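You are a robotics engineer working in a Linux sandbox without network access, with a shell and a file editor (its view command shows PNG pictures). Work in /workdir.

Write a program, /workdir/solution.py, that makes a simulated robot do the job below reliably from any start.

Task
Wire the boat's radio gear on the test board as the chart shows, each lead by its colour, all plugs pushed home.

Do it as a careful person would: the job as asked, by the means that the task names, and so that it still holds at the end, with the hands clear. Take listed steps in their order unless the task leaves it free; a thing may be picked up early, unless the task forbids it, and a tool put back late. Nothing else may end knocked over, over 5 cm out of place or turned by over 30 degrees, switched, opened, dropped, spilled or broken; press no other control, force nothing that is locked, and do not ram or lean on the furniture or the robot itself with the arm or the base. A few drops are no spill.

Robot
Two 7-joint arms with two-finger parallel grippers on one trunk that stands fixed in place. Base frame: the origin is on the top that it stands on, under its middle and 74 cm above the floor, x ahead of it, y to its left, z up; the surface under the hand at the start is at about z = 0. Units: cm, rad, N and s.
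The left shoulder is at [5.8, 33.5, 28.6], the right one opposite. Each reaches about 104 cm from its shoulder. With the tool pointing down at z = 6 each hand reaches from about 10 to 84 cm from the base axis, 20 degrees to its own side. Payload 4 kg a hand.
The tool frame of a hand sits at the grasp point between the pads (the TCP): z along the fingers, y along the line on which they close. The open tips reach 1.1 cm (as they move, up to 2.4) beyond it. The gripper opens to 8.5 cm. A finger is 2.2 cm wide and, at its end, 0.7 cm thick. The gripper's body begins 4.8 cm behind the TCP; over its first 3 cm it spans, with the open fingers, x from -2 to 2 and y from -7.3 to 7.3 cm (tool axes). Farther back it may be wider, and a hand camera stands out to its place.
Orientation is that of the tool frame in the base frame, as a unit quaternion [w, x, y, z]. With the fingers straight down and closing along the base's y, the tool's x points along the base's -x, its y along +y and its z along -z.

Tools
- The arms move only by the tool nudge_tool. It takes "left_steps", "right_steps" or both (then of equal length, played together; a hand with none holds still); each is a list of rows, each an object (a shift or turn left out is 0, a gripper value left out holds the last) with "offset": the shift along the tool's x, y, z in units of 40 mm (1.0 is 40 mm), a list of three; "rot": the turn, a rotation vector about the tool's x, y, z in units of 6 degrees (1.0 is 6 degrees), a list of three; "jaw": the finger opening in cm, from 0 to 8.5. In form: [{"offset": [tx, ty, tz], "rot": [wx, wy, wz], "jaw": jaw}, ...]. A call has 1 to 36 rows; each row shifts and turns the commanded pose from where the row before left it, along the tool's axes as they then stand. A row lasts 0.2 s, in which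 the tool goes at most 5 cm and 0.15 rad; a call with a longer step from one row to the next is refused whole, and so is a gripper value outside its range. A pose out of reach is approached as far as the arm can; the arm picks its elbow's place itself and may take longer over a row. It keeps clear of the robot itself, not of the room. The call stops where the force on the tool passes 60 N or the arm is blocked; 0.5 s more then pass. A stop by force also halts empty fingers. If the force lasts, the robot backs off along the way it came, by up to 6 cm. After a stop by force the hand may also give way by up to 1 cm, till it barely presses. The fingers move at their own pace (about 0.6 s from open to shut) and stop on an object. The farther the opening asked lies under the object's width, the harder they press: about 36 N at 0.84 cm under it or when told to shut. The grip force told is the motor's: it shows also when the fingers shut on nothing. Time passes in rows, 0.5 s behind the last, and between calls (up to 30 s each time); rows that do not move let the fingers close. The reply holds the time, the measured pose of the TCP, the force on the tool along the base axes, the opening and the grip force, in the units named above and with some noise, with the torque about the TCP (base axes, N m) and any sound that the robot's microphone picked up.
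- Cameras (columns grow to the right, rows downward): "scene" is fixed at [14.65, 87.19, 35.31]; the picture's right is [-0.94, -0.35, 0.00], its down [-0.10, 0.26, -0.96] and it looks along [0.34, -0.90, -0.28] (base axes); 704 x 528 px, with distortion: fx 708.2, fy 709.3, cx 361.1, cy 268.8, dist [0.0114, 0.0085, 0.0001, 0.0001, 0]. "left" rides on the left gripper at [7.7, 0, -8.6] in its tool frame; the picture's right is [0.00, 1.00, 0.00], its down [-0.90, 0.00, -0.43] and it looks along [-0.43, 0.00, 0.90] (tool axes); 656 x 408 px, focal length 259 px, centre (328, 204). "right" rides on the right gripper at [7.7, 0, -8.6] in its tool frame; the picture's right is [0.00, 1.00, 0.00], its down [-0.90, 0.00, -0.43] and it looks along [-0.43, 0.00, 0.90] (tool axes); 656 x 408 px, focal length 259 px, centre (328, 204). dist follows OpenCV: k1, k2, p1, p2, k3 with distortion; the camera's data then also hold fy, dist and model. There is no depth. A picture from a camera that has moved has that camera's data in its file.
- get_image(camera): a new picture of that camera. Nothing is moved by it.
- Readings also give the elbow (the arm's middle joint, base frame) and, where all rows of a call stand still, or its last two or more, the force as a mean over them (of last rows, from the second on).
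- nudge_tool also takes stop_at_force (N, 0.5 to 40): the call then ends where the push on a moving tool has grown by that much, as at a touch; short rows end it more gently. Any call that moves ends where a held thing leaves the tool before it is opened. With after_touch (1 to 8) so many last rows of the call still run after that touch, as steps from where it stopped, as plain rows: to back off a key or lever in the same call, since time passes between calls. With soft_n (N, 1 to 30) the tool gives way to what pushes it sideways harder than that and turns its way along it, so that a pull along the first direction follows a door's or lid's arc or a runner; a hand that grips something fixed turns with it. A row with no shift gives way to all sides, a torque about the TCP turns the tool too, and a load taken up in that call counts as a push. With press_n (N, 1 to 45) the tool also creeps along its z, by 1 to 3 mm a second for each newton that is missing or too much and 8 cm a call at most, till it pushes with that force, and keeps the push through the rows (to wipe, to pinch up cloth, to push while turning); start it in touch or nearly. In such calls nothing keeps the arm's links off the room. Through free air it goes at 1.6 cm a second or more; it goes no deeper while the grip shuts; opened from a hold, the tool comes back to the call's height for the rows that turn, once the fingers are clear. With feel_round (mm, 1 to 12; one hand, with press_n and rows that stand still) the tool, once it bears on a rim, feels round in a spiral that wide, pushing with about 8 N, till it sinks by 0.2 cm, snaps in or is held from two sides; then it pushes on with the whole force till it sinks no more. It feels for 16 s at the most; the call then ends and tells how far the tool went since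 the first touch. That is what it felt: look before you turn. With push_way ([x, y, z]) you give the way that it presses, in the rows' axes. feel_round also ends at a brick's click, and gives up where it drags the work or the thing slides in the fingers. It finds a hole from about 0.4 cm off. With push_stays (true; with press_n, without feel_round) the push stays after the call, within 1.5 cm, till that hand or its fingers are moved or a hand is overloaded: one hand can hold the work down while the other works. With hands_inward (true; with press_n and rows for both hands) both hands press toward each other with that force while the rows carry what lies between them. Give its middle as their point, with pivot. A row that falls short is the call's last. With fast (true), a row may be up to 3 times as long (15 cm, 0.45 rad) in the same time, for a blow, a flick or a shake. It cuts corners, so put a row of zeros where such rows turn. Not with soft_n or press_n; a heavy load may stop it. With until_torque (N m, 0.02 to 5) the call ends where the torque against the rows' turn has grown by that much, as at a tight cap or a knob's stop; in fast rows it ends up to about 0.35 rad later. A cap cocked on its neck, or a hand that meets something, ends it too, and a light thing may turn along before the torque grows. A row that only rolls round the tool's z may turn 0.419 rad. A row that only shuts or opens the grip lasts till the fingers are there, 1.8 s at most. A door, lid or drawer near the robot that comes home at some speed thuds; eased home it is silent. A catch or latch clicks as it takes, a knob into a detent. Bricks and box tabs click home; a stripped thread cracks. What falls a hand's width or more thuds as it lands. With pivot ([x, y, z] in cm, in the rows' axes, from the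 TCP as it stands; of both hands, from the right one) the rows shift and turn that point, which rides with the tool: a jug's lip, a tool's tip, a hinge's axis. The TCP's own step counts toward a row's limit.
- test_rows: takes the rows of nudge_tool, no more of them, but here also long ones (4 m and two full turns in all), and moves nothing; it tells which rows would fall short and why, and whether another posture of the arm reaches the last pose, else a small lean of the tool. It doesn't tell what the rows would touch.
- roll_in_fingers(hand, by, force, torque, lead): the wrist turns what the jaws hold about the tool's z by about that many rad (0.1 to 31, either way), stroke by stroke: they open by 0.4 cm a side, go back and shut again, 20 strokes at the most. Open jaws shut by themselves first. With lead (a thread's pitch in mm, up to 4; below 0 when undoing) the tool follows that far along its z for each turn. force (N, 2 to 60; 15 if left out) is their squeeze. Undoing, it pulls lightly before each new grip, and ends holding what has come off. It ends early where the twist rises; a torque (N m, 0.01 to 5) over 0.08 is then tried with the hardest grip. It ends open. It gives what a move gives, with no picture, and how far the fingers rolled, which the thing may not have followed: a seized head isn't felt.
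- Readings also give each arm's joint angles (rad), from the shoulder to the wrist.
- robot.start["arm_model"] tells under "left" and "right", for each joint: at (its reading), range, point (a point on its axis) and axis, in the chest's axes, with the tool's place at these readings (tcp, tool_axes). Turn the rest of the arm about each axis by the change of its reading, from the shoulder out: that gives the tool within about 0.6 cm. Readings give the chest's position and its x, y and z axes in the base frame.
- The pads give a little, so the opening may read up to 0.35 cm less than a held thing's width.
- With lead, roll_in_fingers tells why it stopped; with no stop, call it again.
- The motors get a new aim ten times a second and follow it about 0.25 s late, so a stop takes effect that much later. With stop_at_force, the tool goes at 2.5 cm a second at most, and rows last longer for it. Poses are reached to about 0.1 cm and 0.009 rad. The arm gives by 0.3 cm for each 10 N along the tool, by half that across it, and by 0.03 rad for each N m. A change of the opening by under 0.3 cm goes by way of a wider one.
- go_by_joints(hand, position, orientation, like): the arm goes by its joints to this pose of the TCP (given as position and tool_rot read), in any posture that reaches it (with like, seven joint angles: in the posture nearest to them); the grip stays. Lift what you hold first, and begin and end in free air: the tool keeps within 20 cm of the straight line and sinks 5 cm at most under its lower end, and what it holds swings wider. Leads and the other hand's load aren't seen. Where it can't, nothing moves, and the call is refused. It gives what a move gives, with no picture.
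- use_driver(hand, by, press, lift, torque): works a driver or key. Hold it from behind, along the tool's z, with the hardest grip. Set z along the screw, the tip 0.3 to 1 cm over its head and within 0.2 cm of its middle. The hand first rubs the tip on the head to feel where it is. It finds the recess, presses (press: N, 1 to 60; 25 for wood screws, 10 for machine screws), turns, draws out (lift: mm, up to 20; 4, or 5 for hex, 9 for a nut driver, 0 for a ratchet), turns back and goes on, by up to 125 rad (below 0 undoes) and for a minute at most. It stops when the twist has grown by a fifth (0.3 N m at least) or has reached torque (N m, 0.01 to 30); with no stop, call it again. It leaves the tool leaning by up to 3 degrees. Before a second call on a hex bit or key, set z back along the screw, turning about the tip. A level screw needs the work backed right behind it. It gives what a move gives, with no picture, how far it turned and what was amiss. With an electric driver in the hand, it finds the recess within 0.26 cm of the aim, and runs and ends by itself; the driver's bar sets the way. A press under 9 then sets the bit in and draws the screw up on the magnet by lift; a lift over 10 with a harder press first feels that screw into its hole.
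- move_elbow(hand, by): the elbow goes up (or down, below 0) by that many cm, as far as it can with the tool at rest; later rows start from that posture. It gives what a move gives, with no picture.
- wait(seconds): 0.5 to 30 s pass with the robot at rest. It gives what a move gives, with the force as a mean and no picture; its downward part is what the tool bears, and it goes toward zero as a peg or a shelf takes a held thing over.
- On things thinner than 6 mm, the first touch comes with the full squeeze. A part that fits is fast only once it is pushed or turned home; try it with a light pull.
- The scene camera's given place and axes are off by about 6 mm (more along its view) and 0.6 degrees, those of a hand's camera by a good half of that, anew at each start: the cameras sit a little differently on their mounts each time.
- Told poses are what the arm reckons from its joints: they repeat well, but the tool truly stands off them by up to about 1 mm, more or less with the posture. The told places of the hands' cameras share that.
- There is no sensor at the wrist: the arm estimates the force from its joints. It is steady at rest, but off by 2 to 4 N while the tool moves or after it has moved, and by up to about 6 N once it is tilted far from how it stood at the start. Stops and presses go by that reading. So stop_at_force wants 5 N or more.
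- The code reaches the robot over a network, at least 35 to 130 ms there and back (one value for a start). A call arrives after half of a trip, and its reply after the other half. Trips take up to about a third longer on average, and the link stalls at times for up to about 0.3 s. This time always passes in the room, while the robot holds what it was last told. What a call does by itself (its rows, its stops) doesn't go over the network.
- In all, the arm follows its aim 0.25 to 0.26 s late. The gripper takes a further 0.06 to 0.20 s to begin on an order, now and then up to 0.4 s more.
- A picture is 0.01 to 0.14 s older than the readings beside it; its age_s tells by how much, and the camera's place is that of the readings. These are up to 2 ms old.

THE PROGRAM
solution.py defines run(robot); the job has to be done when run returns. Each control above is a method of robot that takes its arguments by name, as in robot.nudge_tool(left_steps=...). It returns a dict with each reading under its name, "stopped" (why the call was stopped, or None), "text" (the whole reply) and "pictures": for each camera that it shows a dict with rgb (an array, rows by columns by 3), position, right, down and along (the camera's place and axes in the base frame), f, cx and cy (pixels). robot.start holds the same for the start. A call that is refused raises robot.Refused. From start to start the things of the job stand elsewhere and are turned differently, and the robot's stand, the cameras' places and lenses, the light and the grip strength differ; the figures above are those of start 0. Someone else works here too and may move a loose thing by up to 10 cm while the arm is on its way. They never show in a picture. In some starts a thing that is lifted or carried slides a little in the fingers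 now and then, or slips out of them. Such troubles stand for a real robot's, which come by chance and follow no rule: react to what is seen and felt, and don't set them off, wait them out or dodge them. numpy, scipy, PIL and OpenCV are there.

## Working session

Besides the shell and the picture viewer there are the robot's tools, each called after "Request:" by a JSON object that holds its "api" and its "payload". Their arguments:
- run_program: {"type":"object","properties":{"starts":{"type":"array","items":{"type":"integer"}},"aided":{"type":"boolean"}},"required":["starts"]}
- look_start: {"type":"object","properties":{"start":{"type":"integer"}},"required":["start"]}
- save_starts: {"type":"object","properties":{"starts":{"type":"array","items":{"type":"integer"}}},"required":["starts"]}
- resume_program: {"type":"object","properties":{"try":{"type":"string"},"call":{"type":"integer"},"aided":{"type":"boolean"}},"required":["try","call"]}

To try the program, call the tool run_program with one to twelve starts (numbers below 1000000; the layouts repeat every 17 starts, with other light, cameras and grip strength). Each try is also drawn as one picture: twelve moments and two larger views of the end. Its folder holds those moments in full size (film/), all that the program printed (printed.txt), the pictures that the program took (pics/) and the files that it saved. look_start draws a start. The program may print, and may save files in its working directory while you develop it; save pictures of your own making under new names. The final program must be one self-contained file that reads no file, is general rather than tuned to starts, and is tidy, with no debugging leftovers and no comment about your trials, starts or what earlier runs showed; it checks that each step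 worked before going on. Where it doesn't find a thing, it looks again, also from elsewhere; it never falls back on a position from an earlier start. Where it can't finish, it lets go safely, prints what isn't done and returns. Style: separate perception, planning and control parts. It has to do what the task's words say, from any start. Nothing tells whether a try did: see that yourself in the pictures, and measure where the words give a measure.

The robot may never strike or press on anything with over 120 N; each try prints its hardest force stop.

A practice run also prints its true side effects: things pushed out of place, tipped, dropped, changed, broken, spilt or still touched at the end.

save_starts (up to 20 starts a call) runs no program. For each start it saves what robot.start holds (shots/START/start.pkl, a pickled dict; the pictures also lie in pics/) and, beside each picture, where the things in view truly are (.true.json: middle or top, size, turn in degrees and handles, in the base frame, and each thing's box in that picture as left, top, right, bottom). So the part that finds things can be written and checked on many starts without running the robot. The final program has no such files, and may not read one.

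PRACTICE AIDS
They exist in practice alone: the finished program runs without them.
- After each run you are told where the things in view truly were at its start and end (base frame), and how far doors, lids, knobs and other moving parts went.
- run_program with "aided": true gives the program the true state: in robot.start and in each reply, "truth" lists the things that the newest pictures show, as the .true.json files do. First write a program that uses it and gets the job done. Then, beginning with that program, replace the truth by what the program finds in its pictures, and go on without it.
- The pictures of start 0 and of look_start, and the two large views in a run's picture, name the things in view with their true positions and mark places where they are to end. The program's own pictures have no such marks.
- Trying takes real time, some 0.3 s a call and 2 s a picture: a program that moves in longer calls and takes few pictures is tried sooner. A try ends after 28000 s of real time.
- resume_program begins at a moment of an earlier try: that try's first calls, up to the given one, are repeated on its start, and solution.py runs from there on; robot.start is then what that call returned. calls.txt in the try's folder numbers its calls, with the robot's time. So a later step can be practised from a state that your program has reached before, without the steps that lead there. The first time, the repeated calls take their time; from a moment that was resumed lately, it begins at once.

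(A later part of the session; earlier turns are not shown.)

Request:
{"api": "run_program", "payload": {"starts": [69,70,73,74,78,79,81,83,84,88], "aided": true}}

```text
start 69: the program ran to its end; ended at 768 s after 447 calls; force stops 0; side effects: none; picture: runs/013_start69/film.png
truly, at the start (base frame, cm): red lead middle [28.2, 14.7, 0.3]; red plug middle [38.6, 16.8, 0.7], turned -104.0 degrees; red plug middle [36.4, 8.0, 0.7], turned -104.0 degrees; yellow lead middle [27.6, 26.8, 0.3]; yellow plug middle [36.4, 32.6, 0.7], turned -82.0 degrees; yellow plug middle [37.7, 23.7, 0.7], turned -82.0 degrees; white lead middle [26.9, -2.7, 0.3]; white plug middle [36.9, 3.3, 0.7], turned -90.0 degrees; white plug middle [36.9, -8.7, 0.7], turned -90.0 degrees; blue lead middle [23.0, -20.9, 0.3]; blue plug middle [32.7, -16.0, 0.7], turned -88.0 degrees; blue plug middle [33.1, -25.0, 0.7], turned -88.0 degrees; wiring chart middle [64.0, 0.0, 13.3], turned -91.0 degrees
truly, at the end (base frame, cm): red lead middle [34.1, 19.0, 1.7]; red plug middle [43.2, 25.0, 3.0], turned -90.0 degrees; red plug middle [43.1, 17.0, 2.9], turned -89.0 degrees; yellow lead middle [33.9, 8.4, 1.5]; yellow plug middle [43.2, 13.5, 3.0], turned -90.0 degrees; yellow plug middle [43.2, 2.0, 3.0], turned -90.0 degrees; white lead middle [34.2, 0.5, 1.4]; white plug middle [43.4, 10.0, 3.0], turned -90.0 degrees; white plug middle [43.4, -9.0, 3.0], turned -90.0 degrees; blue lead middle [34.0, -12.7, 1.5]; blue plug middle [43.4, -5.7, 3.0], turned -90.0 degrees; blue plug middle [43.4, -19.8, 3.0], turned -90.0 degrees; wiring chart middle [64.0, 0.0, 13.3], turned -91.0 degrees; lantern glazing middle [38.0, -42.5, 2.0], turned -90.0 degrees
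The yellow lead needs another look: the plug slipped out of the fingers.
The yellow lead needs another look: the plug slipped out of the fingers.
The red lead needs another look: the held thing left the tool.
The white lead needs another look: the held thing left the tool.
The white lead needs another look: the held thing left the tool.
The yellow lead needs another look: the plug slipped out of the fingers.
The yellow lead needs another look: the plug slipped out of the fingers.

start 70: the program ran to its end; ended at 569 s after 331 calls; force stops 0; side effects: none; picture: runs/013_start70/film.png
truly, at the start (base frame, cm): red lead middle [28.2, 12.6, 0.3]; red plug middle [38.0, 16.7, 0.7], turned -92.0 degrees; red plug middle [37.6, 7.7, 0.7], turned -92.0 degrees; yellow lead middle [23.4, 22.8, 0.4]; yellow plug middle [34.0, 22.6, 0.7], turned -116.0 degrees; yellow plug middle [30.0, 14.6, 0.7], turned -117.0 degrees; white lead middle [21.3, -3.7, 0.3]; white plug middle [33.0, -4.2, 0.7], turned -123.0 degrees; white plug middle [26.4, -14.3, 0.7], turned -123.0 degrees; blue lead middle [24.5, -25.8, 0.3]; blue plug middle [35.1, -23.5, 0.7], turned -103.0 degrees; blue plug middle [33.1, -32.3, 0.7], turned -103.0 degrees; wiring chart middle [64.2, -6.2, 13.3], turned -90.0 degrees; lantern glazing middle [38.0, -52.5, 2.0], turned -90.0 degrees; chimney pot middle [46.0, -55.5, 0.9], turned -90.0 degrees
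truly, at the end (base frame, cm): red lead middle [33.7, 10.9, 1.5]; red plug middle [43.2, 15.0, 3.0], turned -90.0 degrees; red plug middle [43.2, 7.0, 3.0], turned -90.0 degrees; yellow lead middle [33.8, -2.3, 1.6]; yellow plug middle [43.2, 3.5, 3.0], turned -90.0 degrees; yellow plug middle [43.2, -8.0, 3.0], turned -90.0 degrees; white lead middle [34.2, -9.5, 1.4]; white plug middle [43.4, 0.0, 3.0], turned -90.0 degrees; white plug middle [43.4, -19.0, 3.0], turned -90.0 degrees; blue lead middle [34.0, -22.7, 1.5]; blue plug middle [43.4, -15.7, 3.0], turned -90.0 degrees; blue plug middle [43.4, -29.8, 3.0], turned -90.0 degrees; wiring chart middle [64.2, -6.2, 13.3], turned -90.0 degrees; lantern glazing middle [38.0, -52.5, 2.0], turned -90.0 degrees
The blue lead needs another look: the plug slipped out of the fingers.
The yellow lead needs another look: the held thing left the tool.
The red lead needs another look: the plug slipped out of the fingers.
The red lead needs another look: the plug slipped out of the fingers.

start 73: the program ran to its end; ended at 707 s after 387 calls; force stops 0; side effects: none; picture: runs/013_start73/film.png
truly, at the start (base frame, cm): red lead middle [21.6, 16.4, 0.3]; red plug middle [28.8, 24.1, 0.7], turned -68.0 degrees; red plug middle [32.1, 15.7, 0.7], turned -68.0 degrees; yellow lead middle [21.8, 32.5, 0.3]; yellow plug middle [31.0, 37.7, 0.7], turned -85.0 degrees; yellow plug middle [31.7, 28.8, 0.7], turned -85.0 degrees; white lead middle [21.6, 0.1, 0.3]; white plug middle [30.0, 8.2, 0.7], turned -76.0 degrees; white plug middle [32.9, -3.4, 0.7], turned -76.0 degrees; blue lead middle [14.1, -11.6, 0.3]; blue plug middle [23.5, -6.3, 0.7], turned -85.0 degrees; blue plug middle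 [24.2, -15.3, 0.7], turned -85.0 degrees; wiring chart middle [58.7, 5.4, 13.3], turned -88.0 degrees
truly, at the end (base frame, cm): red lead middle [29.1, 24.0, 1.7]; red plug middle [38.2, 30.0, 3.0], turned -90.0 degrees; red plug middle [38.1, 22.0, 3.0], turned -89.0 degrees; yellow lead middle [28.9, 13.4, 1.5]; yellow plug middle [38.2, 18.5, 3.0], turned -90.0 degrees; yellow plug middle [38.2, 7.0, 3.0], turned -90.0 degrees; white lead middle [29.2, 5.6, 1.4]; white plug middle [38.4, 15.0, 3.0], turned -90.0 degrees; white plug middle [38.4, -4.0, 3.0], turned -89.0 degrees; blue lead middle [29.0, -7.6, 1.5]; blue plug middle [38.4, -0.7, 3.0], turned -90.0 degrees; blue plug middle [38.4, -14.8, 3.0], turned -90.0 degrees; wiring chart middle [58.7, 5.4, 13.3], turned -88.0 degrees; lantern glazing middle [33.0, -37.5, 2.0], turned -90.0 degrees
The red lead needs another look: the plug slipped out of the fingers.
The red lead needs another look: the plug slipped out of the fingers.
The red lead needs another look: the plug slipped out of the fingers.
The yellow lead needs another look: the plug slipped out of the fingers.
The blue lead needs another look: the plug slipped out of the fingers.

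start 74: the program ran to its end; ended at 1051 s after 604 calls; force stops 0; side effects: none; picture: runs/013_start74/film.png
truly, at the start (base frame, cm): red lead middle [24.3, 10.5, 0.3]; red plug middle [34.1, 14.5, 0.7], turned -93.0 degrees; red plug middle [33.6, 5.5, 0.7], turned -93.0 degrees; yellow lead middle [12.5, 11.7, 0.3]; yellow plug middle [20.8, 18.2, 0.7], turned -77.0 degrees; yellow plug middle [22.9, 9.4, 0.7], turned -77.0 degrees; white lead middle [16.4, -4.0, 0.3]; white plug middle [27.8, -1.3, 0.7], turned -108.0 degrees; white plug middle [24.2, -12.8, 0.7], turned -107.0 degrees; blue lead middle [13.6, -18.3, 0.3]; blue plug middle [24.4, -19.3, 0.7], turned -120.0 degrees; blue plug middle [19.9, -27.1, 0.7], turned -120.0 degrees; wiring chart middle [58.6, 2.1, 13.3], turned -91.0 degrees; lantern glazing middle [33.0, -47.5, 2.0], turned -90.0 degrees; chimney pot middle [41.0, -50.5, 0.9], turned -90.0 degrees
truly, at the end (base frame, cm): red lead middle [28.7, 16.0, 1.5]; red plug middle [38.1, 20.0, 3.0], turned -90.0 degrees; red plug middle [38.2, 12.0, 3.0], turned -90.0 degrees; yellow lead middle [28.8, 2.7, 1.5]; yellow plug middle [38.2, 8.5, 3.0], turned -90.0 degrees; yellow plug middle [38.2, -3.0, 3.0], turned -90.0 degrees; white lead middle [29.2, -4.5, 1.4]; white plug middle [38.4, 5.0, 3.0], turned -89.0 degrees; white plug middle [38.4, -14.0, 3.0], turned -90.0 degrees; blue lead middle [29.0, -17.7, 1.5]; blue plug middle [38.4, -10.7, 3.0], turned -90.0 degrees; blue plug middle [38.4, -24.8, 3.0], turned -90.0 degrees; wiring chart middle [58.6, 2.1, 13.3], turned -91.0 degrees; lantern glazing middle [33.0, -47.5, 2.0], turned -90.0 degrees
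The white lead needs another look: the held thing left the tool.
The white lead needs another look: the plug slipped out of the fingers.
The yellow lead needs another look: the held thing left the tool.
The yellow lead needs another look: the held thing left the tool.
The yellow lead needs another look: the plug slipped out of the fingers.
The blue lead needs another look: the held thing left the tool.
The blue lead needs another look: the plug slipped out of the fingers.
The blue lead needs another look: the held thing left the tool.
The blue lead needs another look: the held thing left the tool.
The blue lead needs another look: the plug slipped out of the fingers.
The blue lead needs another look: the plug slipped out of the fingers.
The yellow lead needs another look: the plug slipped out of the fingers.
The yellow lead needs another look: the plug slipped out of the fingers.

start 78: the program ran to its end; ended at 1335 s after 768 calls; force stops 0; side effects: none; picture: runs/013_start78/film.png
truly, at the start (base frame, cm): red lead middle [26.7, 12.4, 0.3]; red plug middle [36.9, 15.2, 0.7], turned -100.0 degrees; red plug middle [35.4, 6.3, 0.7], turned -100.0 degrees; yellow lead middle [29.0, 27.3, 0.3]; yellow plug middle [39.3, 29.7, 0.7], turned -102.0 degrees; yellow plug middle [37.5, 20.9, 0.7], turned -102.0 degrees; white lead middle [26.6, -8.1, 0.3]; white plug middle [34.7, 0.3, 0.7], turned -75.0 degrees; white plug middle [37.8, -11.2, 0.7], turned -75.0 degrees; blue lead middle [19.8, -14.4, 0.4]; blue plug middle [29.2, -9.0, 0.7], turned -84.0 degrees; blue plug middle [30.0, -18.0, 0.7], turned -84.0 degrees; wiring chart middle [64.6, -0.3, 13.3], turned -90.0 degrees; lantern glazing middle [38.0, -47.5, 2.0], turned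 -90.0 degrees; wide tower ring middle [28.0, -47.0, 1.6], turned -90.0 degrees; chimney pot middle [46.0, -50.5, 0.9], turned -90.0 degrees
truly, at the end (base frame, cm): red lead middle [34.1, 14.0, 1.8]; red plug middle [43.2, 20.0, 3.0], turned -90.0 degrees; red plug middle [43.2, 12.0, 3.0], turned -89.0 degrees; yellow lead middle [33.9, 3.4, 1.6]; yellow plug middle [43.2, 8.5, 3.0], turned -90.0 degrees; yellow plug middle [43.2, -3.0, 3.0], turned -90.0 degrees; white lead middle [31.3, -5.1, 0.9]; white plug middle [41.0, 4.7, 0.7], turned -72.0 degrees; white plug middle [40.8, -13.8, 0.7], turned -98.0 degrees; blue lead middle [34.0, -17.5, 1.4]; blue plug middle [43.4, -10.7, 3.0], turned -90.0 degrees; blue plug middle [43.4, -24.8, 3.0], turned -90.0 degrees; wiring chart middle [64.6, -0.3, 13.3], turned -90.0 degrees; lantern glazing middle [38.0, -47.5, 2.0], turned -90.0 degrees
The red lead needs another look: the held thing left the tool.
The red lead needs another look: the held thing left the tool.
The red lead needs another look: the plug slipped out of the fingers.
The red lead needs another look: the plug slipped out of the fingers.
The blue lead needs another look: the plug slipped out of the fingers.
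The blue lead needs another look: the plug slipped out of the fingers.
The blue lead needs another look: the held thing left the tool.
The blue lead needs another look: the plug could not be carried all the way.
The blue lead needs another look: the held thing left the tool.
The blue lead needs another look: the plug slipped out of the fingers.
The red lead needs another look: the plug slipped out of the fingers.
The blue lead needs another look: the plug slipped out of the fingers.
The blue lead needs another look: the plug slipped out of the fingers.
The white lead needs another look: the plug slipped out of the fingers.
The yellow lead needs another look: the plug slipped out of the fingers.
The yellow lead needs another look: the held thing left the tool.
The yellow lead needs another look: the held thing left the tool.
The yellow lead needs another look: the plug slipped out of the fingers.
The white lead needs another look: the held thing left the tool.
The white lead needs another look: the held thing left the tool.
The white lead needs another look: the held thing left the tool.
The white lead needs another look: the held thing left the tool.
Not done: the white lead is not home in CONTROLLER SIGNAL.
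Not done: the white lead is not home in RECEIVER CH2.

start 79: the program ran to its end; ended at 949 s after 543 calls; force stops 0; side effects: none; picture: runs/013_start79/film.png
truly, at the start (base frame, cm): red lead middle [19.4, 13.1, 0.4]; red plug middle [27.6, 19.9, 0.7], turned -76.0 degrees; red plug middle [29.8, 11.1, 0.7], turned -76.0 degrees; yellow lead middle [25.6, 21.6, 0.3]; yellow plug middle [35.4, 25.4, 0.7], turned -94.0 degrees; yellow plug middle [34.8, 16.4, 0.7], turned -94.0 degrees; white lead middle [21.5, -0.1, 0.3]; white plug middle [32.9, 2.4, 0.7], turned -108.0 degrees; white plug middle [29.1, -9.0, 0.7], turned -108.0 degrees; blue lead middle [19.0, -26.1, 0.3]; blue plug middle [25.9, -17.7, 0.7], turned -64.0 degrees; blue plug middle [29.8, -25.9, 0.7], turned -64.0 degrees; wiring chart middle [58.7, 9.3, 13.3], turned -91.0 degrees
truly, at the end (base frame, cm): red lead middle [31.5, 17.3, 1.2]; red plug middle [38.2, 25.0, 3.0], turned -90.0 degrees; red plug middle [38.2, 17.0, 3.0], turned -90.0 degrees; yellow lead middle [28.9, 7.9, 1.5]; yellow plug middle [38.2, 13.5, 3.0], turned -90.0 degrees; yellow plug middle [38.2, 2.0, 3.0], turned -90.0 degrees; white lead middle [29.2, 0.5, 1.4]; white plug middle [38.4, 10.0, 3.0], turned -90.0 degrees; white plug middle [38.4, -9.0, 3.0], turned -90.0 degrees; blue lead middle [29.0, -12.7, 1.5]; blue plug middle [38.4, -5.7, 3.0], turned -90.0 degrees; blue plug middle [38.4, -19.8, 3.0], turned -90.0 degrees; wiring chart middle [58.7, 9.3, 13.3], turned -91.0 degrees; lantern glazing middle [33.0, -42.5, 2.0], turned -90.0 degrees
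The white lead needs another look: the plug could not be carried all the way.
The yellow lead needs another look: the plug slipped out of the fingers.
The red lead needs another look: the held thing left the tool.
The red lead needs another look: the plug has moved.
The red lead needs another look: the held thing left the tool.
The red lead needs another look: the held thing left the tool.

start 81: the program ran to its end; ended at 1016 s after 583 calls; force stops 0; side effects: none; picture: runs/013_start81/film.png
truly, at the start (base frame, cm): red lead middle [28.0, 1.8, 0.3]; red plug middle [37.0, 7.5, 0.7], turned -83.0 degrees; red plug middle [38.1, -1.4, 0.7], turned -83.0 degrees; yellow lead middle [28.4, 21.9, 0.3]; yellow plug middle [38.9, 22.9, 0.7], turned -110.0 degrees; yellow plug middle [35.9, 14.4, 0.7], turned -110.0 degrees; white lead middle [17.2, -5.0, 0.3]; white plug middle [27.2, 1.1, 0.7], turned -89.0 degrees; white plug middle [27.3, -10.9, 0.7], turned -89.0 degrees; blue lead middle [22.7, -22.8, 0.3]; blue plug middle [30.3, -15.2, 0.7], turned -69.0 degrees; blue plug middle [33.5, -23.6, 0.7], turned -69.0 degrees; wiring chart middle [63.9, -4.0, 13.3], turned -90.0 degrees; lantern glazing middle [38.0, -52.5, 2.0], turned -90.0 degrees; chimney pot middle [46.0, -55.5, 0.9], turned -90.0 degrees; wide tower ring middle [28.0, -52.0, 1.6], turned -90.0 degrees
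truly, at the end (base frame, cm): red lead middle [33.9, 9.6, 1.7]; red plug middle [43.2, 15.0, 3.0], turned -90.0 degrees; red plug middle [43.2, 7.0, 3.0], turned -90.0 degrees; yellow lead middle [34.0, -1.1, 1.6]; yellow plug middle [43.2, 3.5, 3.0], turned -90.0 degrees; yellow plug middle [43.2, -8.0, 3.0], turned -90.0 degrees; white lead middle [34.2, -9.5, 1.5]; white plug middle [43.4, 0.0, 3.0], turned -90.0 degrees; white plug middle [43.4, -19.0, 3.0], turned -90.0 degrees; blue lead middle [34.0, -22.7, 1.4]; blue plug middle [43.4, -15.7, 3.0], turned -90.0 degrees; blue plug middle [43.4, -29.8, 3.0], turned -90.0 degrees; wiring chart middle [63.9, -4.0, 13.3], turned -90.0 degrees; lantern glazing middle [38.0, -52.5, 2.0], turned -90.0 degrees
The yellow lead needs another look: the plug slipped out of the fingers.
The red lead needs another look: the plug slipped out of the fingers.
The blue lead needs another look: the plug slipped out of the fingers.
The blue lead needs another look: the plug slipped out of the fingers.
The white lead needs another look: the held thing left the tool.
The white lead needs another look: the held thing left the tool.
The white lead needs another look: the held thing left the tool.
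The yellow lead needs another look: the held thing left the tool.
The yellow lead needs another look: the plug slipped out of the fingers.
The yellow lead needs another look: the plug could not be carried all the way.
The yellow lead needs another look: stopped in row 12 (right hand): the force on the tool changed by as much as was asked; the commanded pose now lies on the row's line, as far along as the tool got.
The yellow lead needs another look: the held thing left the tool.

start 83: the program ran to its end; ended at 839 s after 489 calls; force stops 0; side effects: none; picture: runs/013_start83/film.png
truly, at the start (base frame, cm): red lead middle [30.4, 13.1, 0.3]; red plug middle [39.9, 17.8, 0.7], turned -89.0 degrees; red plug middle [40.1, 8.8, 0.7], turned -89.0 degrees; yellow lead middle [28.6, 28.0, 0.3]; yellow plug middle [38.3, 32.1, 0.7], turned -92.0 degrees; yellow plug middle [37.9, 23.1, 0.7], turned -92.0 degrees; white lead middle [18.9, 7.9, 0.3]; white plug middle [30.0, 11.7, 0.7], turned -101.0 degrees; white plug middle [27.6, 0.0, 0.7], turned -101.0 degrees; blue lead middle [24.9, -18.3, 0.3]; blue plug middle [33.9, -12.5, 0.7], turned -82.0 degrees; blue plug middle [35.3, -21.4, 0.7], turned -82.0 degrees; wiring chart middle [63.8, 10.5, 13.3], turned -89.0 degrees
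truly, at the end (base frame, cm): red lead middle [34.1, 19.1, 1.8]; red plug middle [43.2, 25.0, 3.0], turned -90.0 degrees; red plug middle [43.2, 17.0, 3.0], turned -90.0 degrees; yellow lead middle [33.9, 8.4, 1.6]; yellow plug middle [43.1, 13.5, 3.0], turned -90.0 degrees; yellow plug middle [43.2, 2.0, 3.0], turned -90.0 degrees; white lead middle [34.2, 0.5, 1.4]; white plug middle [43.4, 10.0, 3.0], turned -90.0 degrees; white plug middle [43.4, -9.0, 3.0], turned -90.0 degrees; blue lead middle [34.0, -12.7, 1.5]; blue plug middle [43.4, -5.7, 3.0], turned -90.0 degrees; blue plug middle [43.4, -19.8, 3.0], turned -90.0 degrees; wiring chart middle [63.8, 10.5, 13.3], turned -89.0 degrees; lantern glazing middle [38.0, -42.5, 2.0], turned -90.0 degrees
The yellow lead needs another look: the plug slipped out of the fingers.
The yellow lead needs another look: the plug slipped out of the fingers.
The yellow lead needs another look: the held thing left the tool.
The yellow lead needs another look: the plug could not be carried all the way.
The blue lead needs another look: the plug slipped out of the fingers.
The blue lead needs another look: the plug slipped out of the fingers.
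The blue lead needs another look: the held thing left the tool.
The blue lead needs another look: the held thing left the tool.

start 84: the program ran to its end; ended at 803 s after 453 calls; force stops 0; side effects: none; picture: runs/013_start84/film.png
truly, at the start (base frame, cm): red lead middle [25.0, 13.5, 0.3]; red plug middle [34.2, 18.9, 0.7], turned -85.0 degrees; red plug middle [35.0, 9.9, 0.7], turned -85.0 degrees; yellow lead middle [19.7, 18.0, 0.4]; yellow plug middle [28.9, 23.2, 0.7], turned -85.0 degrees; yellow plug middle [29.5, 14.1, 0.7], turned -86.0 degrees; white lead middle [20.6, -1.3, 0.3]; white plug middle [30.6, 4.8, 0.7], turned -90.0 degrees; white plug middle [30.7, -7.2, 0.7], turned -90.0 degrees; blue lead middle [26.2, -15.3, 0.3]; blue plug middle [36.7, -17.6, 0.7], turned -127.0 degrees; blue plug middle [31.4, -24.8, 0.7], turned -127.0 degrees; wiring chart middle [63.4, 1.3, 13.3], turned -89.0 degrees
truly, at the end (base frame, cm): red lead middle [33.7, 21.1, 1.5]; red plug middle [43.2, 25.0, 3.0], turned -90.0 degrees; red plug middle [43.2, 17.0, 3.0], turned -90.0 degrees; yellow lead middle [33.8, 7.7, 1.6]; yellow plug middle [43.1, 13.5, 3.1], turned -90.0 degrees; yellow plug middle [43.2, 2.0, 3.0], turned -90.0 degrees; white lead middle [34.2, 0.5, 1.4]; white plug middle [43.4, 10.0, 3.0], turned -90.0 degrees; white plug middle [43.4, -9.0, 3.0], turned -90.0 degrees; blue lead middle [34.0, -12.7, 1.5]; blue plug middle [43.4, -5.7, 3.0], turned -90.0 degrees; blue plug middle [43.4, -19.8, 3.0], turned -90.0 degrees; wiring chart middle [63.4, 1.3, 13.3], turned -89.0 degrees; lantern glazing middle [38.0, -42.5, 2.0], turned -90.0 degrees
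The yellow lead needs another look: the plug slipped out of the fingers.
The red lead needs another look: the plug slipped out of the fingers.
The red lead needs another look: the held thing left the tool.
The red lead needs another look: the held thing left the tool.
The blue lead needs another look: the held thing left the tool.
The blue lead needs another look: the plug slipped out of the fingers.
The blue lead needs another look: the plug slipped out of the fingers.

start 88: the program ran to its end; ended at 669 s after 383 calls; force stops 0; side effects: none; picture: runs/013_start88/film.png
truly, at the start (base frame, cm): red lead middle [29.0, 29.5, 0.3]; red plug middle [39.5, 33.0, 0.7], turned -95.0 degrees; red plug middle [37.3, 22.2, 0.7], turned -106.0 degrees; yellow lead middle [28.3, 34.4, 0.4]; yellow plug middle [37.2, 38.6, 0.7], turned -92.0 degrees; yellow plug middle [38.6, 31.4, 0.7], turned -85.0 degrees; white lead middle [28.1, 5.7, 0.3]; white plug middle [39.7, 7.1, 0.7], turned -114.0 degrees; white plug middle [34.8, -3.9, 0.7], turned -114.0 degrees; blue lead middle [21.2, -16.3, 0.3]; blue plug middle [30.7, -11.1, 0.7], turned -86.0 degrees; blue plug middle [31.3, -20.1, 0.7], turned -86.0 degrees; wiring chart middle [63.2, 13.2, 13.3], turned -90.0 degrees
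truly, at the end (base frame, cm): red lead middle [33.7, 25.9, 1.5]; red plug middle [43.2, 30.0, 3.0], turned -90.0 degrees; red plug middle [43.2, 22.0, 3.0], turned -90.0 degrees; yellow lead middle [36.1, 10.7, 2.2]; yellow plug middle [43.2, 18.5, 3.0], turned -89.0 degrees; yellow plug middle [43.2, 7.0, 3.0], turned 9.0 degrees; white lead middle [34.2, 5.4, 1.4]; white plug middle [43.4, 15.0, 3.0], turned -90.0 degrees; white plug middle [43.4, -4.0, 3.0], turned -90.0 degrees; blue lead middle [34.0, -7.7, 1.5]; blue plug middle [43.4, -0.7, 3.0], turned -90.0 degrees; blue plug middle [43.4, -14.8, 3.0], turned -90.0 degrees; wiring chart middle [63.2, 13.2, 13.3], turned -90.0 degrees; lantern glazing middle [38.0, -37.5, 2.0], turned -90.0 degrees
The yellow lead needs another look: the plug could not be carried all the way.
The yellow lead needs another look: the plug could not be carried all the way.
The yellow lead needs another look: the plug could not be carried all the way.
The yellow lead needs another look: stopped in row 12 (left hand): the force on the tool changed by as much as was asked; the commanded pose now lies on the row's line, as far along as the tool got.
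The yellow lead needs another look: stopped in row 12 (left hand): the force on the tool changed by as much as was asked; the commanded pose now lies on the row's line, as far along as the tool got.
The yellow lead needs another look: stopped in row 12 (left hand): the force on the tool changed by as much as was asked; the commanded pose now lies on the row's line, as far along as the tool got.
The red lead needs another look: stopped in row 12 (left hand): the force on the tool changed by as much as was asked; the commanded pose now lies on the row's line, as far along as the tool got.
The red lead needs another look: stopped in row 11 (left hand): the force on the tool changed by as much as was asked; the commanded pose now lies on the row's line, as far along as the tool got.
The yellow lead needs another look: stopped in row 12 (left hand): the force on the tool changed by as much as was asked; the commanded pose now lies on the row's line, as far along as the tool got.
```

```bash
cd /workdir && ls && ls runs | tail -15 && wc -l src/*.py dev.py build.py && cat build.py && cat dev.py
```

```text
M.pkl
base.py
build.py
cal.py
cl.py
cr.py
dev.py
dist.py
ed.py
ev.py
geo.py
lay.py
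mont.py
off.py
pics
runs
shots
simplan.py
sm.py
sm.sh
solution.py
src
src_009
src_011
start0
t.py
t2.py
th.py
top.py
ts.py
v
012_start133
012_start150
012_start68
012_start77
012_start85
013_start69
013_start70
013_start73
013_start74
013_start78
013_start79
013_start81
013_start83
013_start84
013_start88
  145 src/1_basics.py
  168 src/2_view.py
   69 src/3_chart.py
  235 src/4_plugs.py
  233 src/5_plan.py
  130 src/6_arm.py
  392 src/7_job.py
   56 dev.py
    5 build.py
 1433 total
import glob,sys
s=''.join(open(f).read() for f in sorted(glob.glob('/workdir/src/*.py')))
if 'final' in sys.argv: s=''.join(l for l in s.splitlines(True) if not l.rstrip().endswith('# DEV'))
else: s+=open('/workdir/dev.py').read().replace('DROP = 0','DROP = '+(sys.argv[1:] or ['0'])[0])
open('/workdir/solution.py','w').write(s); compile(s,'s','exec'); print(len(s.splitlines()),'lines')


# ---------------- development wrapper
import pickle, time, traceback
DROP = 0
_LOG = open("log.txt", "w"); _CALLS = open("moves.txt", "w"); _VIEWS = []; _STATE = {"truth": None, "n": 0, "t": 0}; SCORES = {}
def _fmt(a):
    if isinstance(a, Pose): return "<%.2f %.2f %.2f|%.1f %.1f %.1f>" % (*a.place, *a.angles)
    if isinstance(a, np.ndarray): return "[" + " ".join("%.2f" % v for v in a.ravel()) + "]"
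    if isinstance(a, (float, np.floating)): return "%.2f" % a
    return str(a)
def note(*a): print("c%d v%d t%d" % (_STATE["n"], len(_VIEWS) - 1, _STATE["t"]), *map(_fmt, a), file=_LOG, flush=True)
def _true(colour, p):
    T = [t for t in _STATE["truth"] or [] if t["name"] == colour + " plug"]
    if not T: return None
    c = p([0.2 if colour in ("white", "blue") else 0, 0, 0])
    t = min(T, key=lambda t: np.linalg.norm(c - t["centre"]))
    return c - t["centre"], wrapped(t["yaw"] + 90), 90 - t["tilt"]
def note_plugs(tag, plugs):
    for p in plugs: note("  ", tag, p.colour, p.pose, SCORES.get(p), "err", *(_true(p.colour, p.pose) or ()))
def note_held(tag, arm, colour, held):
    _VIEWS[-1].update(tag=tag, colour=colour, held=(held.place, held.axes))
    note("  ", tag, held, arm.reading("grip_width"), "world", arm.hand @ held, "err", *(_true(colour, arm.hand @ held) or ()))
def record_view(arm):
    _VIEWS.append(dict(cam=arm.name, hand=(arm.hand.place, arm.hand.axes), mount=(arm.mount.place, arm.mount.axes), truth=_STATE["truth"], call=_STATE["n"], width=arm.reading("grip_width"), board=arm.board and (arm.board.place, arm.board.axes)))
class _Spy:
    def __init__(s, r): s.r = r; s.start = r.start; s.Refused = r.Refused; s.rng = np.random.default_rng(int(np.sum(r.start['pictures']['left']['rgb'])))
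    def __getattr__(s, name):
        def call(**k):
            _STATE["n"] += 1
            key = [q for q in k if q.endswith("_steps")]
            drop = DROP and key and k.get("stop_at_force") in (CORD_PULL, None) and _STATE.get(key[0]) and len(k[key[0]]) > 2 and k[key[0]][0].get("offset") and s.rng.random() < DROP
            if drop:
                rows = k[key[0]]; k = {key[0]: rows[:min(28, s.rng.integers(1, len(rows) + 1))] + [{"jaw": 2.6}, {}, {}, {}, {}, {}]}
                s.r.nudge_tool(**k); k = {key[0]: [{"jaw": 0}, {}]}
            L = getattr(s.r, name)(**k)
            if drop: L = dict(L, stopped="the held thing left the tool"); note("EVENT injected drop")
            for q in key: _STATE[q] = L[q[:-5] + "grasp_force"] > 3 and L[q[:-5] + "grip_width"] > 0.1
            _STATE["truth"] = L.get("truth"); _STATE["t"] = L.get("time", _STATE["t"])
            h = k.get("hand") or ("left" if "left_steps" in k else "right")
            if h + "_position" in L:
                w, x, y, z = L[h + "_tool_rot"]
                p = Pose(np.array(L[h + "_position"]), Rotation.from_quat([x, y, z, w]).as_matrix() @ HAND_TO_TOOL)
                extra = [l for l in L["text"].split("\n") if not l.startswith(("left_", "right_", "time", "chest", "stops so far")) and "allow a turn" not in l]
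                print(_STATE["n"], L["time"], name[:5], h[0], _fmt(p), "F", L[h + "_wrist_force"], L[h + "_grip_width"], L[h + "_grasp_force"], "J", _fmt(np.array(L[h + "_joint angles"])), *extra, file=_CALLS, flush=True)
                odd = [l for l in extra if "since the first touch" not in l and l != "heard: snap" and "it sank" not in l and "as much as was asked" not in l]
                if odd: note("EVENT", h, *[l[:130] for l in odd])
            return L
        return call
_run = run
def run(robot):
    t = time.time()
    try: _run(_Spy(robot))
    except Exception: note("CRASH", traceback.format_exc()); print("CRASH")
    note("END real", time.time() - t, "cpu", time.process_time())
    pickle.dump(_VIEWS, open("dev.pkl", "wb"))
```

```bash
cd /workdir && cat src/7_job.py
```

```text
# ======================================================================================
# Control: the job
# ======================================================================================

CARRY_HEIGHT = 7.2                              # of the TCP: the fingers pass over seated plugs
HOVER_HEIGHT = 8.0
STAND_OFF = 2.7                                 # of a plug from its seat, when both are looked at
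OVERSHOOT = 1.5                                 # aimed beyond a seat, so that the force ends the push
CORD_PULL = 12                                  # the most that a carried plug's cord may resist
MOST_ROUNDS = 36
CLEAR_FIND, FAIR_FIND, FAINT_FIND = 1.65, 1.3, 1.0      # the least scores of a plug in the pictures
OUTLOOKS = (                                    # the hands' (back, aside, height), how far over the board to search
    ((7, 12, 30), -0.3, CLEAR_FIND), ((4, 24, 28), -0.3, CLEAR_FIND), ((11, 14, 33), -0.3, FAIR_FIND),
    ((1, 15, 27), -0.3, FAIR_FIND), ((-1, 12, 33), 8.0, FAIR_FIND), ((5, 26, 34), -0.3, FAIR_FIND),
    ((7, 11, 25), -0.3, FAINT_FIND), ((3, 19, 26), -0.3, FAINT_FIND))


class Job:
    def __init__(self, robot):
        self.robot = robot
        self.arms = [Arm(robot, "left"), Arm(robot, "right")]
        self.board = None
        self.wiring = {}                        # socket: colour of its lead
        self.seated = set()
        self.tries = []                         # (plug, grip) of each step so far
        self.spots = None                       # places of the board's frame where a plug can be laid

    # ---- getting ready

    def make_room_for(self, arm):
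        for other in self.arms:
            if other is not arm:
                other.move(other.aim.at_height(max(other.aim.place[2], 18)), pose([38, 46 * other.side, 30], 25 * other.side, -10))

    def find_board(self):
        for x, y in ((33, 26), (26, 20), (38, 36), (33, 8)):
            for arm in self.arms:
                self.make_room_for(arm)
                arm.try_move(pose([x, y * arm.side, 24]), jaw=JAW_WIDE, settle=2)
                self.board = rough_board(arm.look())
                note("rough", self.board)  # DEV
                if self.board:
                    return
        raise Setback("the test board was not found")

    def calibrate(self, arm):
        """Show the arm's camera the sockets from several sides."""
        self.make_room_for(arm)
        views = []
        for distance in (17.5, 16.5, 19.5):
            for along, yaw, pitch in ((16, 0, 12), (14, 35, 5), (8, 0, -8), (2, -30, 5), (0, 0, 18), (-7, 20, 12)):
                hand = self.board @ pose([0, along * arm.side, SOCKET_HEIGHT], yaw * arm.side, pitch)
                arm.try_move(hand @ pose(-CAMERA_ON_HAND - distance * CAMERA_AXIS), jaw=JAW_WIDE, settle=3)
                views.append(arm.look())
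            result = calibrate(views, self.board)
            if result:
                arm.mount, arm.board = result
                self.board = pose(arm.board.place * [1, 1, 0], arm.board.angles[0])
                return
        raise Setback("the sockets were not found")

    def read_chart(self):
        for outlook, arm in itertools.product(((-2, 6, 38), (3, 1, 35), (3, 11, 35), (-7, 6, 41)), self.arms[::-1]):
            self.make_room_for(arm)
            arm.try_move(self.board @ pose(outlook, 0, 38), jaw=JAW_WIDE, settle=2)
            self.wiring = read_chart(arm.look(), self.board) or {}
            note("chart", np.array(SCORES.pop("chart")).T)  # DEV
            if self.wiring:
                return
        raise Setback("the chart could not be read")

    def find_spots(self):
        spots = lattice(np.arange(-23, -4.9, 1.5), np.arange(-30, 45, 1.5), [BODY[2]]).reshape(-1, 3)
        hands = [grip_pose(self.board @ pose(spot), False, 0) for spot in spots]
        self.spots = spots[[min(arm.strain(hand) for arm in self.arms) < -1 for hand in hands], :2]

    # ---- looking

    def seats(self, colour=None):
        return tuple(seat_pose(self.board, socket) for socket, wanted in self.wiring.items()
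                     if socket in self.seated and colour in (None, wanted))

    def raise_hands(self, back=7, aside=12, height=30):
        for arm in sorted(self.arms, key=lambda each: each.aim.place[1] * each.side):
            arm.ease_posture()
            arm.try_move(arm.aim.at_height(max(arm.aim.place[2], 14)),
                         self.board @ pose([-back, 2 + aside * arm.side, height], 0, -15), jaw=JAW_WIDE, settle=2)

    def survey(self):
        """Look over the table with both hands, from more places if need be, and give the layout."""
        best, best_views = [], None
        for count, (outlook, depth, least_score) in enumerate(OUTLOOKS):
            self.raise_hands(*outlook)
            views = [arm.look() for arm in self.arms]
            plugs = find_plugs(views, self.board, (-33, depth), (-42, 52), COLOURS, least_score)
            note_plugs("survey", plugs)  # DEV
            loose = []
            for colour in COLOURS:
                seats = self.seats(colour)
                loose += [plug for plug in plugs if plug.colour == colour and
                          all(np.linalg.norm(seat.local(plug.pose.place)) > 1.5 for seat in seats)][:2 - len(seats)]
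            if not best_views or len(loose) > len(best):
                best, best_views = loose, views
            if len(best) + len(self.seated) == len(self.wiring) or (best and count >= 2):
                break
            note("MISSING", len(loose), len(self.seated))  # DEV
        clutter = find_clutter(best_views, self.board, (-28, -1), (-35, 50), 0.3)
        return Layout(self.board, self.wiring, self.seated, best, clutter, self.spots, [plug for plug, _ in self.tries])

    def look_from(self, arm, eye):
        """A picture looking down from this place of the board's frame."""
        hands = [self.board @ pose(eye, yaw * arm.side, pitch) @ pose(-CAMERA_ON_HAND)
                 for pitch in ((-10, -20, -30, 5) if eye[0] < -7 else (-20, -30)) for yaw in (0, -35)]
        arm.try_move(arm.drawn_in(min(hands, key=lambda hand: max(arm.strain(hand), 0))), jaw=JAW_WIDE, settle=2)
        return arm.look()

    def side_views(self, arm, plug):
        """Two close pictures from above, from either side of a plug."""
        height = (19, 24, 21)[len(self.earlier_tries(plug)) % 3]
        level = pose(plug.pose.place, plug.pose.angles[0])
        eyes = [self.board.local(level([0, side * height / 3, 0])) for side in (arm.side, -arm.side)]
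        back = max(0, *(x + 4 for x, _, _ in eyes))
        return [self.look_from(arm, [x - back, y, height]) for x, y, _ in eyes]

    def look_for_crossings(self, one, other):
        """The upper colours where the cords behind two plugs cross, from back to front."""
        tails = np.array([self.board.local(plug.pose([-11, 0, 0])) for plug in (one, other)])
        if np.linalg.norm(tails[0] - tails[1]) > 9 or tails[0, 1] - tails[1, 1] > 2:
            return []
        x, y, _ = tails.mean(axis=0)
        middle = self.board @ pose([x, y, 0])
        arm = max(self.arms, key=lambda each: middle.place[1] * each.side)
        self.make_room_for(arm)
        return upper_cords(self.look_from(arm, [x, y, 20]), middle, (one.colour, other.colour))

    def inspect(self):
        """Look closely along the sockets, and note which plugs are home."""
        for arm in sorted(self.arms, key=lambda each: each.aim.place[1] * each.side):
            self.make_room_for(arm)
            views = {along: self.look_from(arm, [-5, along, 21]) for along in ((20, 11) if arm.side > 0 else (-5, -16))}
            for socket, colour in self.wiring.items():
                if (SOCKETS[socket][0] - 4) * arm.side > 0:
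                    near = [view for along, view in views.items() if abs(along - SOCKETS[socket][0]) < 7]
                    if is_home(colour, seat_pose(arm.board, socket), near):
                        self.seated.add(socket)
                    else:
                        note("NOT HOME", socket)  # DEV
                        self.seated.discard(socket)

    def surroundings(self, plug, reach):
        x, y, _ = self.board.local(plug.pose.place)
        return (x - reach, min(x + reach, max(-0.3, x + 1))), (y - reach, y + reach)

    # ---- moving one plug

    def earlier_tries(self, plug):
        """The grips, if it came to one, of the tries that began with the plug about where it is now."""
        return [grip for earlier, grip in self.tries
                if earlier.colour == plug.colour and np.linalg.norm(earlier.pose.place - plug.pose.place) < 2]

    def choose_arm(self, arms, plug, goal):
        """The arm, whether it takes the plug from the pin's side, and how far it leans."""
        options = []
        for arm, reverse, lean in itertools.product(arms, (False, True), (0, 12, -6, -15, -25, -35)):
            at_plug, at_goal = (arm.strain(grip_pose(spot @ pose([FIRM_HOLDS[0], 0, 0]), reverse, lean))
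                                for spot in (plug.pose, goal))
            direct = not reverse and lean > -10 and at_goal < 0
            cost = max(at_plug, at_goal) / 2 if direct else 50 + at_plug / 2
            options.append((cost + 20 * reverse + abs(lean) + 100 * max(at_plug, 0), arm, reverse, lean))
        return min(options, key=lambda option: option[0])[1:]

    def measure(self, arm, plug, goal):
        """Measure a plug from close by, ending over it.  Gives the plug and the ways to take it."""
        again = len(self.earlier_tries(plug))
        least_score = (CLEAR_FIND, FAIR_FIND, FAINT_FIND)[min(again, 2)]
        views = self.side_views(arm, plug)
        nearby = [each for each in find_plugs(views, self.board, *self.surroundings(plug, 4), [plug.colour], least_score)
                  if all(np.linalg.norm(seat.local(each.pose.place)) > 1 for seat in self.seats())]
        note_plugs("close", nearby)  # DEV
        if not nearby:
            raise Setback("the plug is no longer where it was seen")
        plug = min(nearby, key=lambda each: max(np.linalg.norm(each.pose.place - plug.pose.place), 1.5))
        _, reverse, lean = self.choose_arm([arm], plug, goal)
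        hover = grip_pose(plug.pose, reverse, lean)
        arm.move(hover.at_height(max(HOVER_HEIGHT, hover.place[2] + 3)), settle=2)
        views.append(arm.look())
        if likeness(plug.colour, [plug.pose], views[-1:])[0] < 0.4 and not again:
            raise Setback("the plug has moved")
        plug, _ = fit_plug(plug, views)
        SCORES[plug] = _; note_plugs("fine", [plug])  # DEV
        clutter = find_clutter(views, self.board, *self.surroundings(plug, 11), 0.15)
        return plug, plan_grips(plug, reverse, lean, clutter, arm.board, self.seats())

    def choose_grip(self, arm, plug, options):
        """The cheapest grip, counting against those that were tried in vain or strain the arm."""
        if not options:
            raise Setback("there is no room for the fingers")
        tried = np.array([grip.along for grip in self.earlier_tries(plug) if grip])
        costs = [cost + 0.6 * np.sum(abs(tried - grip.along) < 0.7) + max(arm.strain(grip.hand), 0) for cost, grip in options]
        return options[np.argmin(costs)][1]

    def pick_up(self, arm, plug, grip):
        """Take a plug and lift it clear.  Gives its pose in the hand."""
        arm.move(grip.hand.at_height(arm.aim.place[2]), jaw=grip.opening, settle=3)
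        arm.move(grip.hand, pace=0.5, stop_at_force=12)
        arm.set_jaw(JAW_SHUT)
        least, most = (1.1, 1.6) if grip.firm else (0.1, 2.0)
        if not least < arm.reading("grip_width") < most:
            raise Setback("the fingers did not close on the plug")
        held = arm.hand.inverse() @ plug.pose
        if grip.along > BOOT_END:
            held = pose(held.place * [1, 0, 1], 180 * round(held.angles[0] / 180), held.angles[1])
        path = [arm.aim]
        if grip.retreat:
            backward = -unit(arm.aim.axes[:, 0] * [1, 1, 0]) * np.sign(held.axes[0, 0])
            path.append(arm.aim.shifted(backward * grip.retreat + [0, 0, 0.3]))
        x, _, z = arm.board.local(Plug(plug.colour, path[-1] @ held).tip)
        if x > -0.6 and z < UNIT_TOP:
            path.append(path[-1].shifted(-arm.board.axes[:, 0] * (x + 1)))
        self.carry(arm, *path, path[-1].at_height(max(CARRY_HEIGHT, path[-1].place[2] + 1.5)))
        return held

    def carry(self, arm, *path):
        """Move the held plug along a path, stopping if its cord is caught."""
        arrived = arm.try_move(*path, pace=1, stop_at_force=CORD_PULL)
        if not arm.holding:
            raise Setback("the plug slipped out of the fingers")
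        if not arrived:
            raise Setback("the plug could not be carried all the way")

    def lay_down(self, arm, held, spots):
        """Put the held plug on the first of these spots that the arm reaches."""
        hand = min((spot @ held.inverse() for spot in spots), key=lambda each: max(arm.strain(each), 0))
        hand = hand.at_height(max(hand.place[2], FINGER_REACH + 0.15) + 0.1)
        note("LAY", hand @ held)  # DEV
        height = max(CARRY_HEIGHT, arm.aim.place[2])
        self.carry(arm, arm.aim.at_height(height), hand.at_height(height))
        arm.try_move(hand, pace=0.5, stop_at_force=7)

    def line_up(self, arm, colour, held, socket):
        """Bring the held plug before its socket and look at both.

        Gives the hand's pose that will have the plug home, or None if the plug sits badly in the fingers.
        """
        seat = seat_pose(arm.board, socket)
        before = seat @ pose([-STAND_OFF, 0, 0]) @ held.inverse()
        if abs(held.angles[0]) > 90 or before.angles[1] < -10 or arm.strain(seat @ held.inverse()) > 1:
            return None
        self.carry(arm, before.at_height(arm.aim.place[2]))
        arm.move(before, pace=1, settle=2)
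        view = arm.look()
        note_held("front", arm, colour, held)  # DEV
        plug = measure_held(Plug(colour, arm.hand @ held), view)
        if plug is None:
            return None
        note_plugs("seen", [plug])  # DEV
        pixel = find_socket(view, arm.board, socket, 0.3)
        if pixel is not None:
            note("   socket", seat.local(view.on_level(pixel, seat.place[2])))  # DEV
            seat = seat @ pose(seat.local(view.on_level(pixel, seat.place[2])) * [0, 1, 0])
        home = seat @ plug.pose.inverse() @ arm.hand
        if home.angles[1] < -12 or seat.local(home([FINGER_HALF_WIDTH, 0, -FINGER_REACH]))[0] > BODY[0]:
            return None
        return home

    def push_home(self, arm, colour, home):
        """Push the lined-up plug into its socket; tells whether it snapped home."""
        way, pin, snaps = arm.board.axes[:, 0], PIN_LENGTH[colour], arm.snaps

        def gap():
            return (home.place - arm.hand.place) @ way

        def push(force, line):
            beyond = (home.place - line.place) @ way + OVERSHOOT
            arm.try_move(line.shifted(way * beyond), pace=0.16, stop_at_force=force)
            note("   push", force, arm.snaps - snaps, home.inverse() @ arm.hand, arm.reading("wrist_force"))  # DEV

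        arm.move(home.shifted(-way * STAND_OFF), home.shifted(-way * (pin + 0.4)), pace=0.5, settle=2)
        push(18, home)
        if arm.snaps == snaps and gap() > 0.65:
            arm.move(home.shifted(-way * (gap() + 0.3)), pace=0.5, settle=1)
            arm.feel_ahead(way, 9)
            note("   felt", arm.snaps - snaps, home.inverse() @ arm.hand)  # DEV
        if arm.snaps == snaps and gap() < pin - 0.15:
            push(30, arm.aim)
        done = arm.snaps > snaps and gap() < 0.4
        note("INSERT", done, gap())  # DEV
        arm.move(arm.hand if done else arm.hand.shifted(-way * (STAND_OFF - gap())), pace=0.5, settle=1)
        return done

    def let_go(self, arm):
        if arm.reading("grasp_force") > 3:
            arm.set_jaw(arm.reading("grip_width") + 0.8)
        arm.try_move(arm.aim.at_height(max(arm.aim.place[2], 11)), pace=1.5, settle=1)

    def move_plug(self, layout, plug, goal, socket):
        """Take a plug to its goal: a socket or a spot on the table.  Failing that, lay it where it is easier to take."""
        arm, grip = self.choose_arm(self.arms, plug, goal)[0], None
        note("STEP", plug.colour, plug.pose, socket or ("PARK", "%d/%d" % tuple(goal.place[:2])), arm.name, *self.choose_arm(self.arms, plug, goal)[1:])  # DEV
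        try:
            self.make_room_for(arm)
            measured, options = self.measure(arm, plug, goal)
            grip = self.choose_grip(arm, plug, options)
            held = self.pick_up(arm, measured, grip)
            home = self.line_up(arm, plug.colour, held, socket) if socket and grip.firm else None
            if home and self.push_home(arm, plug.colour, home):
                self.seated.add(socket)
            elif socket:
                here = (arm.hand @ held).place
                toward = goal([-7, 0, 0]) - here
                self.lay_down(arm, held, layout.resting_spots(plug, here + unit(toward) * min(np.linalg.norm(toward), 8)))
            else:
                self.lay_down(arm, held, [goal] + layout.resting_spots(plug, goal.place))
        except Setback:
            if grip and arm.holding:
                arm.try_move(grip.hand.at_height(arm.aim.place[2]), pace=1, stop_at_force=CORD_PULL)
                arm.try_move(arm.aim.at_height(grip.hand.place[2]), pace=0.5, stop_at_force=7)
            raise
        finally:
            self.tries.append((plug, grip))
            self.let_go(arm)

    # ---- the whole job

    def get_ready(self):
        for arm in self.arms:
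            arm.try_move(pose([40, 28 * arm.side, 31]))
        for arm in self.arms:
            arm.ease_posture()
        self.find_board()
        for arm in self.arms:
            self.calibrate(arm)
        self.read_chart()
        self.find_spots()

    def attempt(self, layout, step):
        """Carry out a step; tells whether it went through."""
        try:
            self.move_plug(layout, *step)
        except Setback as setback:
            note("SETBACK", setback)  # DEV
            print(f"The {step[0].colour} lead needs another look: {setback}.")
            return False
        return True

    def unhook_leads(self):
        """Part loose leads that lie hooked through each other.

        Their inner plugs are laid side by side, and then each in turn is lifted over the other.
        """
        layout = self.survey()
        for left, right in layout.neighbours():
            if left not in layout.ends or right not in layout.ends:
                continue
            uppers = self.look_for_crossings(layout.ends[left], layout.ends[right])
            if not uppers or uppers[0] == uppers[-1]:
                continue
            under, over, side = (left, right, 1) if uppers[0] == self.wiring[left] else (right, left, -1)
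            moves = [(under, over), (over, under), (under, over)]
            for _ in range(2 * len(moves)):
                if moves and {left, right} <= set(layout.ends):
                    if self.attempt(layout, layout.step_beside(*moves[0], side)):
                        del moves[0]
                    layout = self.survey()

    def wire_leads(self):
        for _ in range(MOST_ROUNDS):
            pops = sum(arm.pops for arm in self.arms)
            layout = self.survey()
            step = layout.next_step()
            if step:
                self.attempt(layout, step)
            if not step or self.seated == set(self.wiring) or sum(arm.pops for arm in self.arms) > pops:
                self.inspect()
                if self.seated == set(self.wiring):
                    return


def run(robot):
    job = Job(robot)
    try:
        job.get_ready()
        job.unhook_leads()
        job.wire_leads()
    except Setback as setback:
        print(f"The wiring is not finished: {setback}.")
    if job.board:
        job.raise_hands()
    [arm.look() for arm in job.arms]; note("FINAL")  # DEV
    for socket, colour in job.wiring.items():
        if socket not in job.seated:
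            print(f"Not done: the {colour} lead is not home in {' '.join(socket)}.")
```

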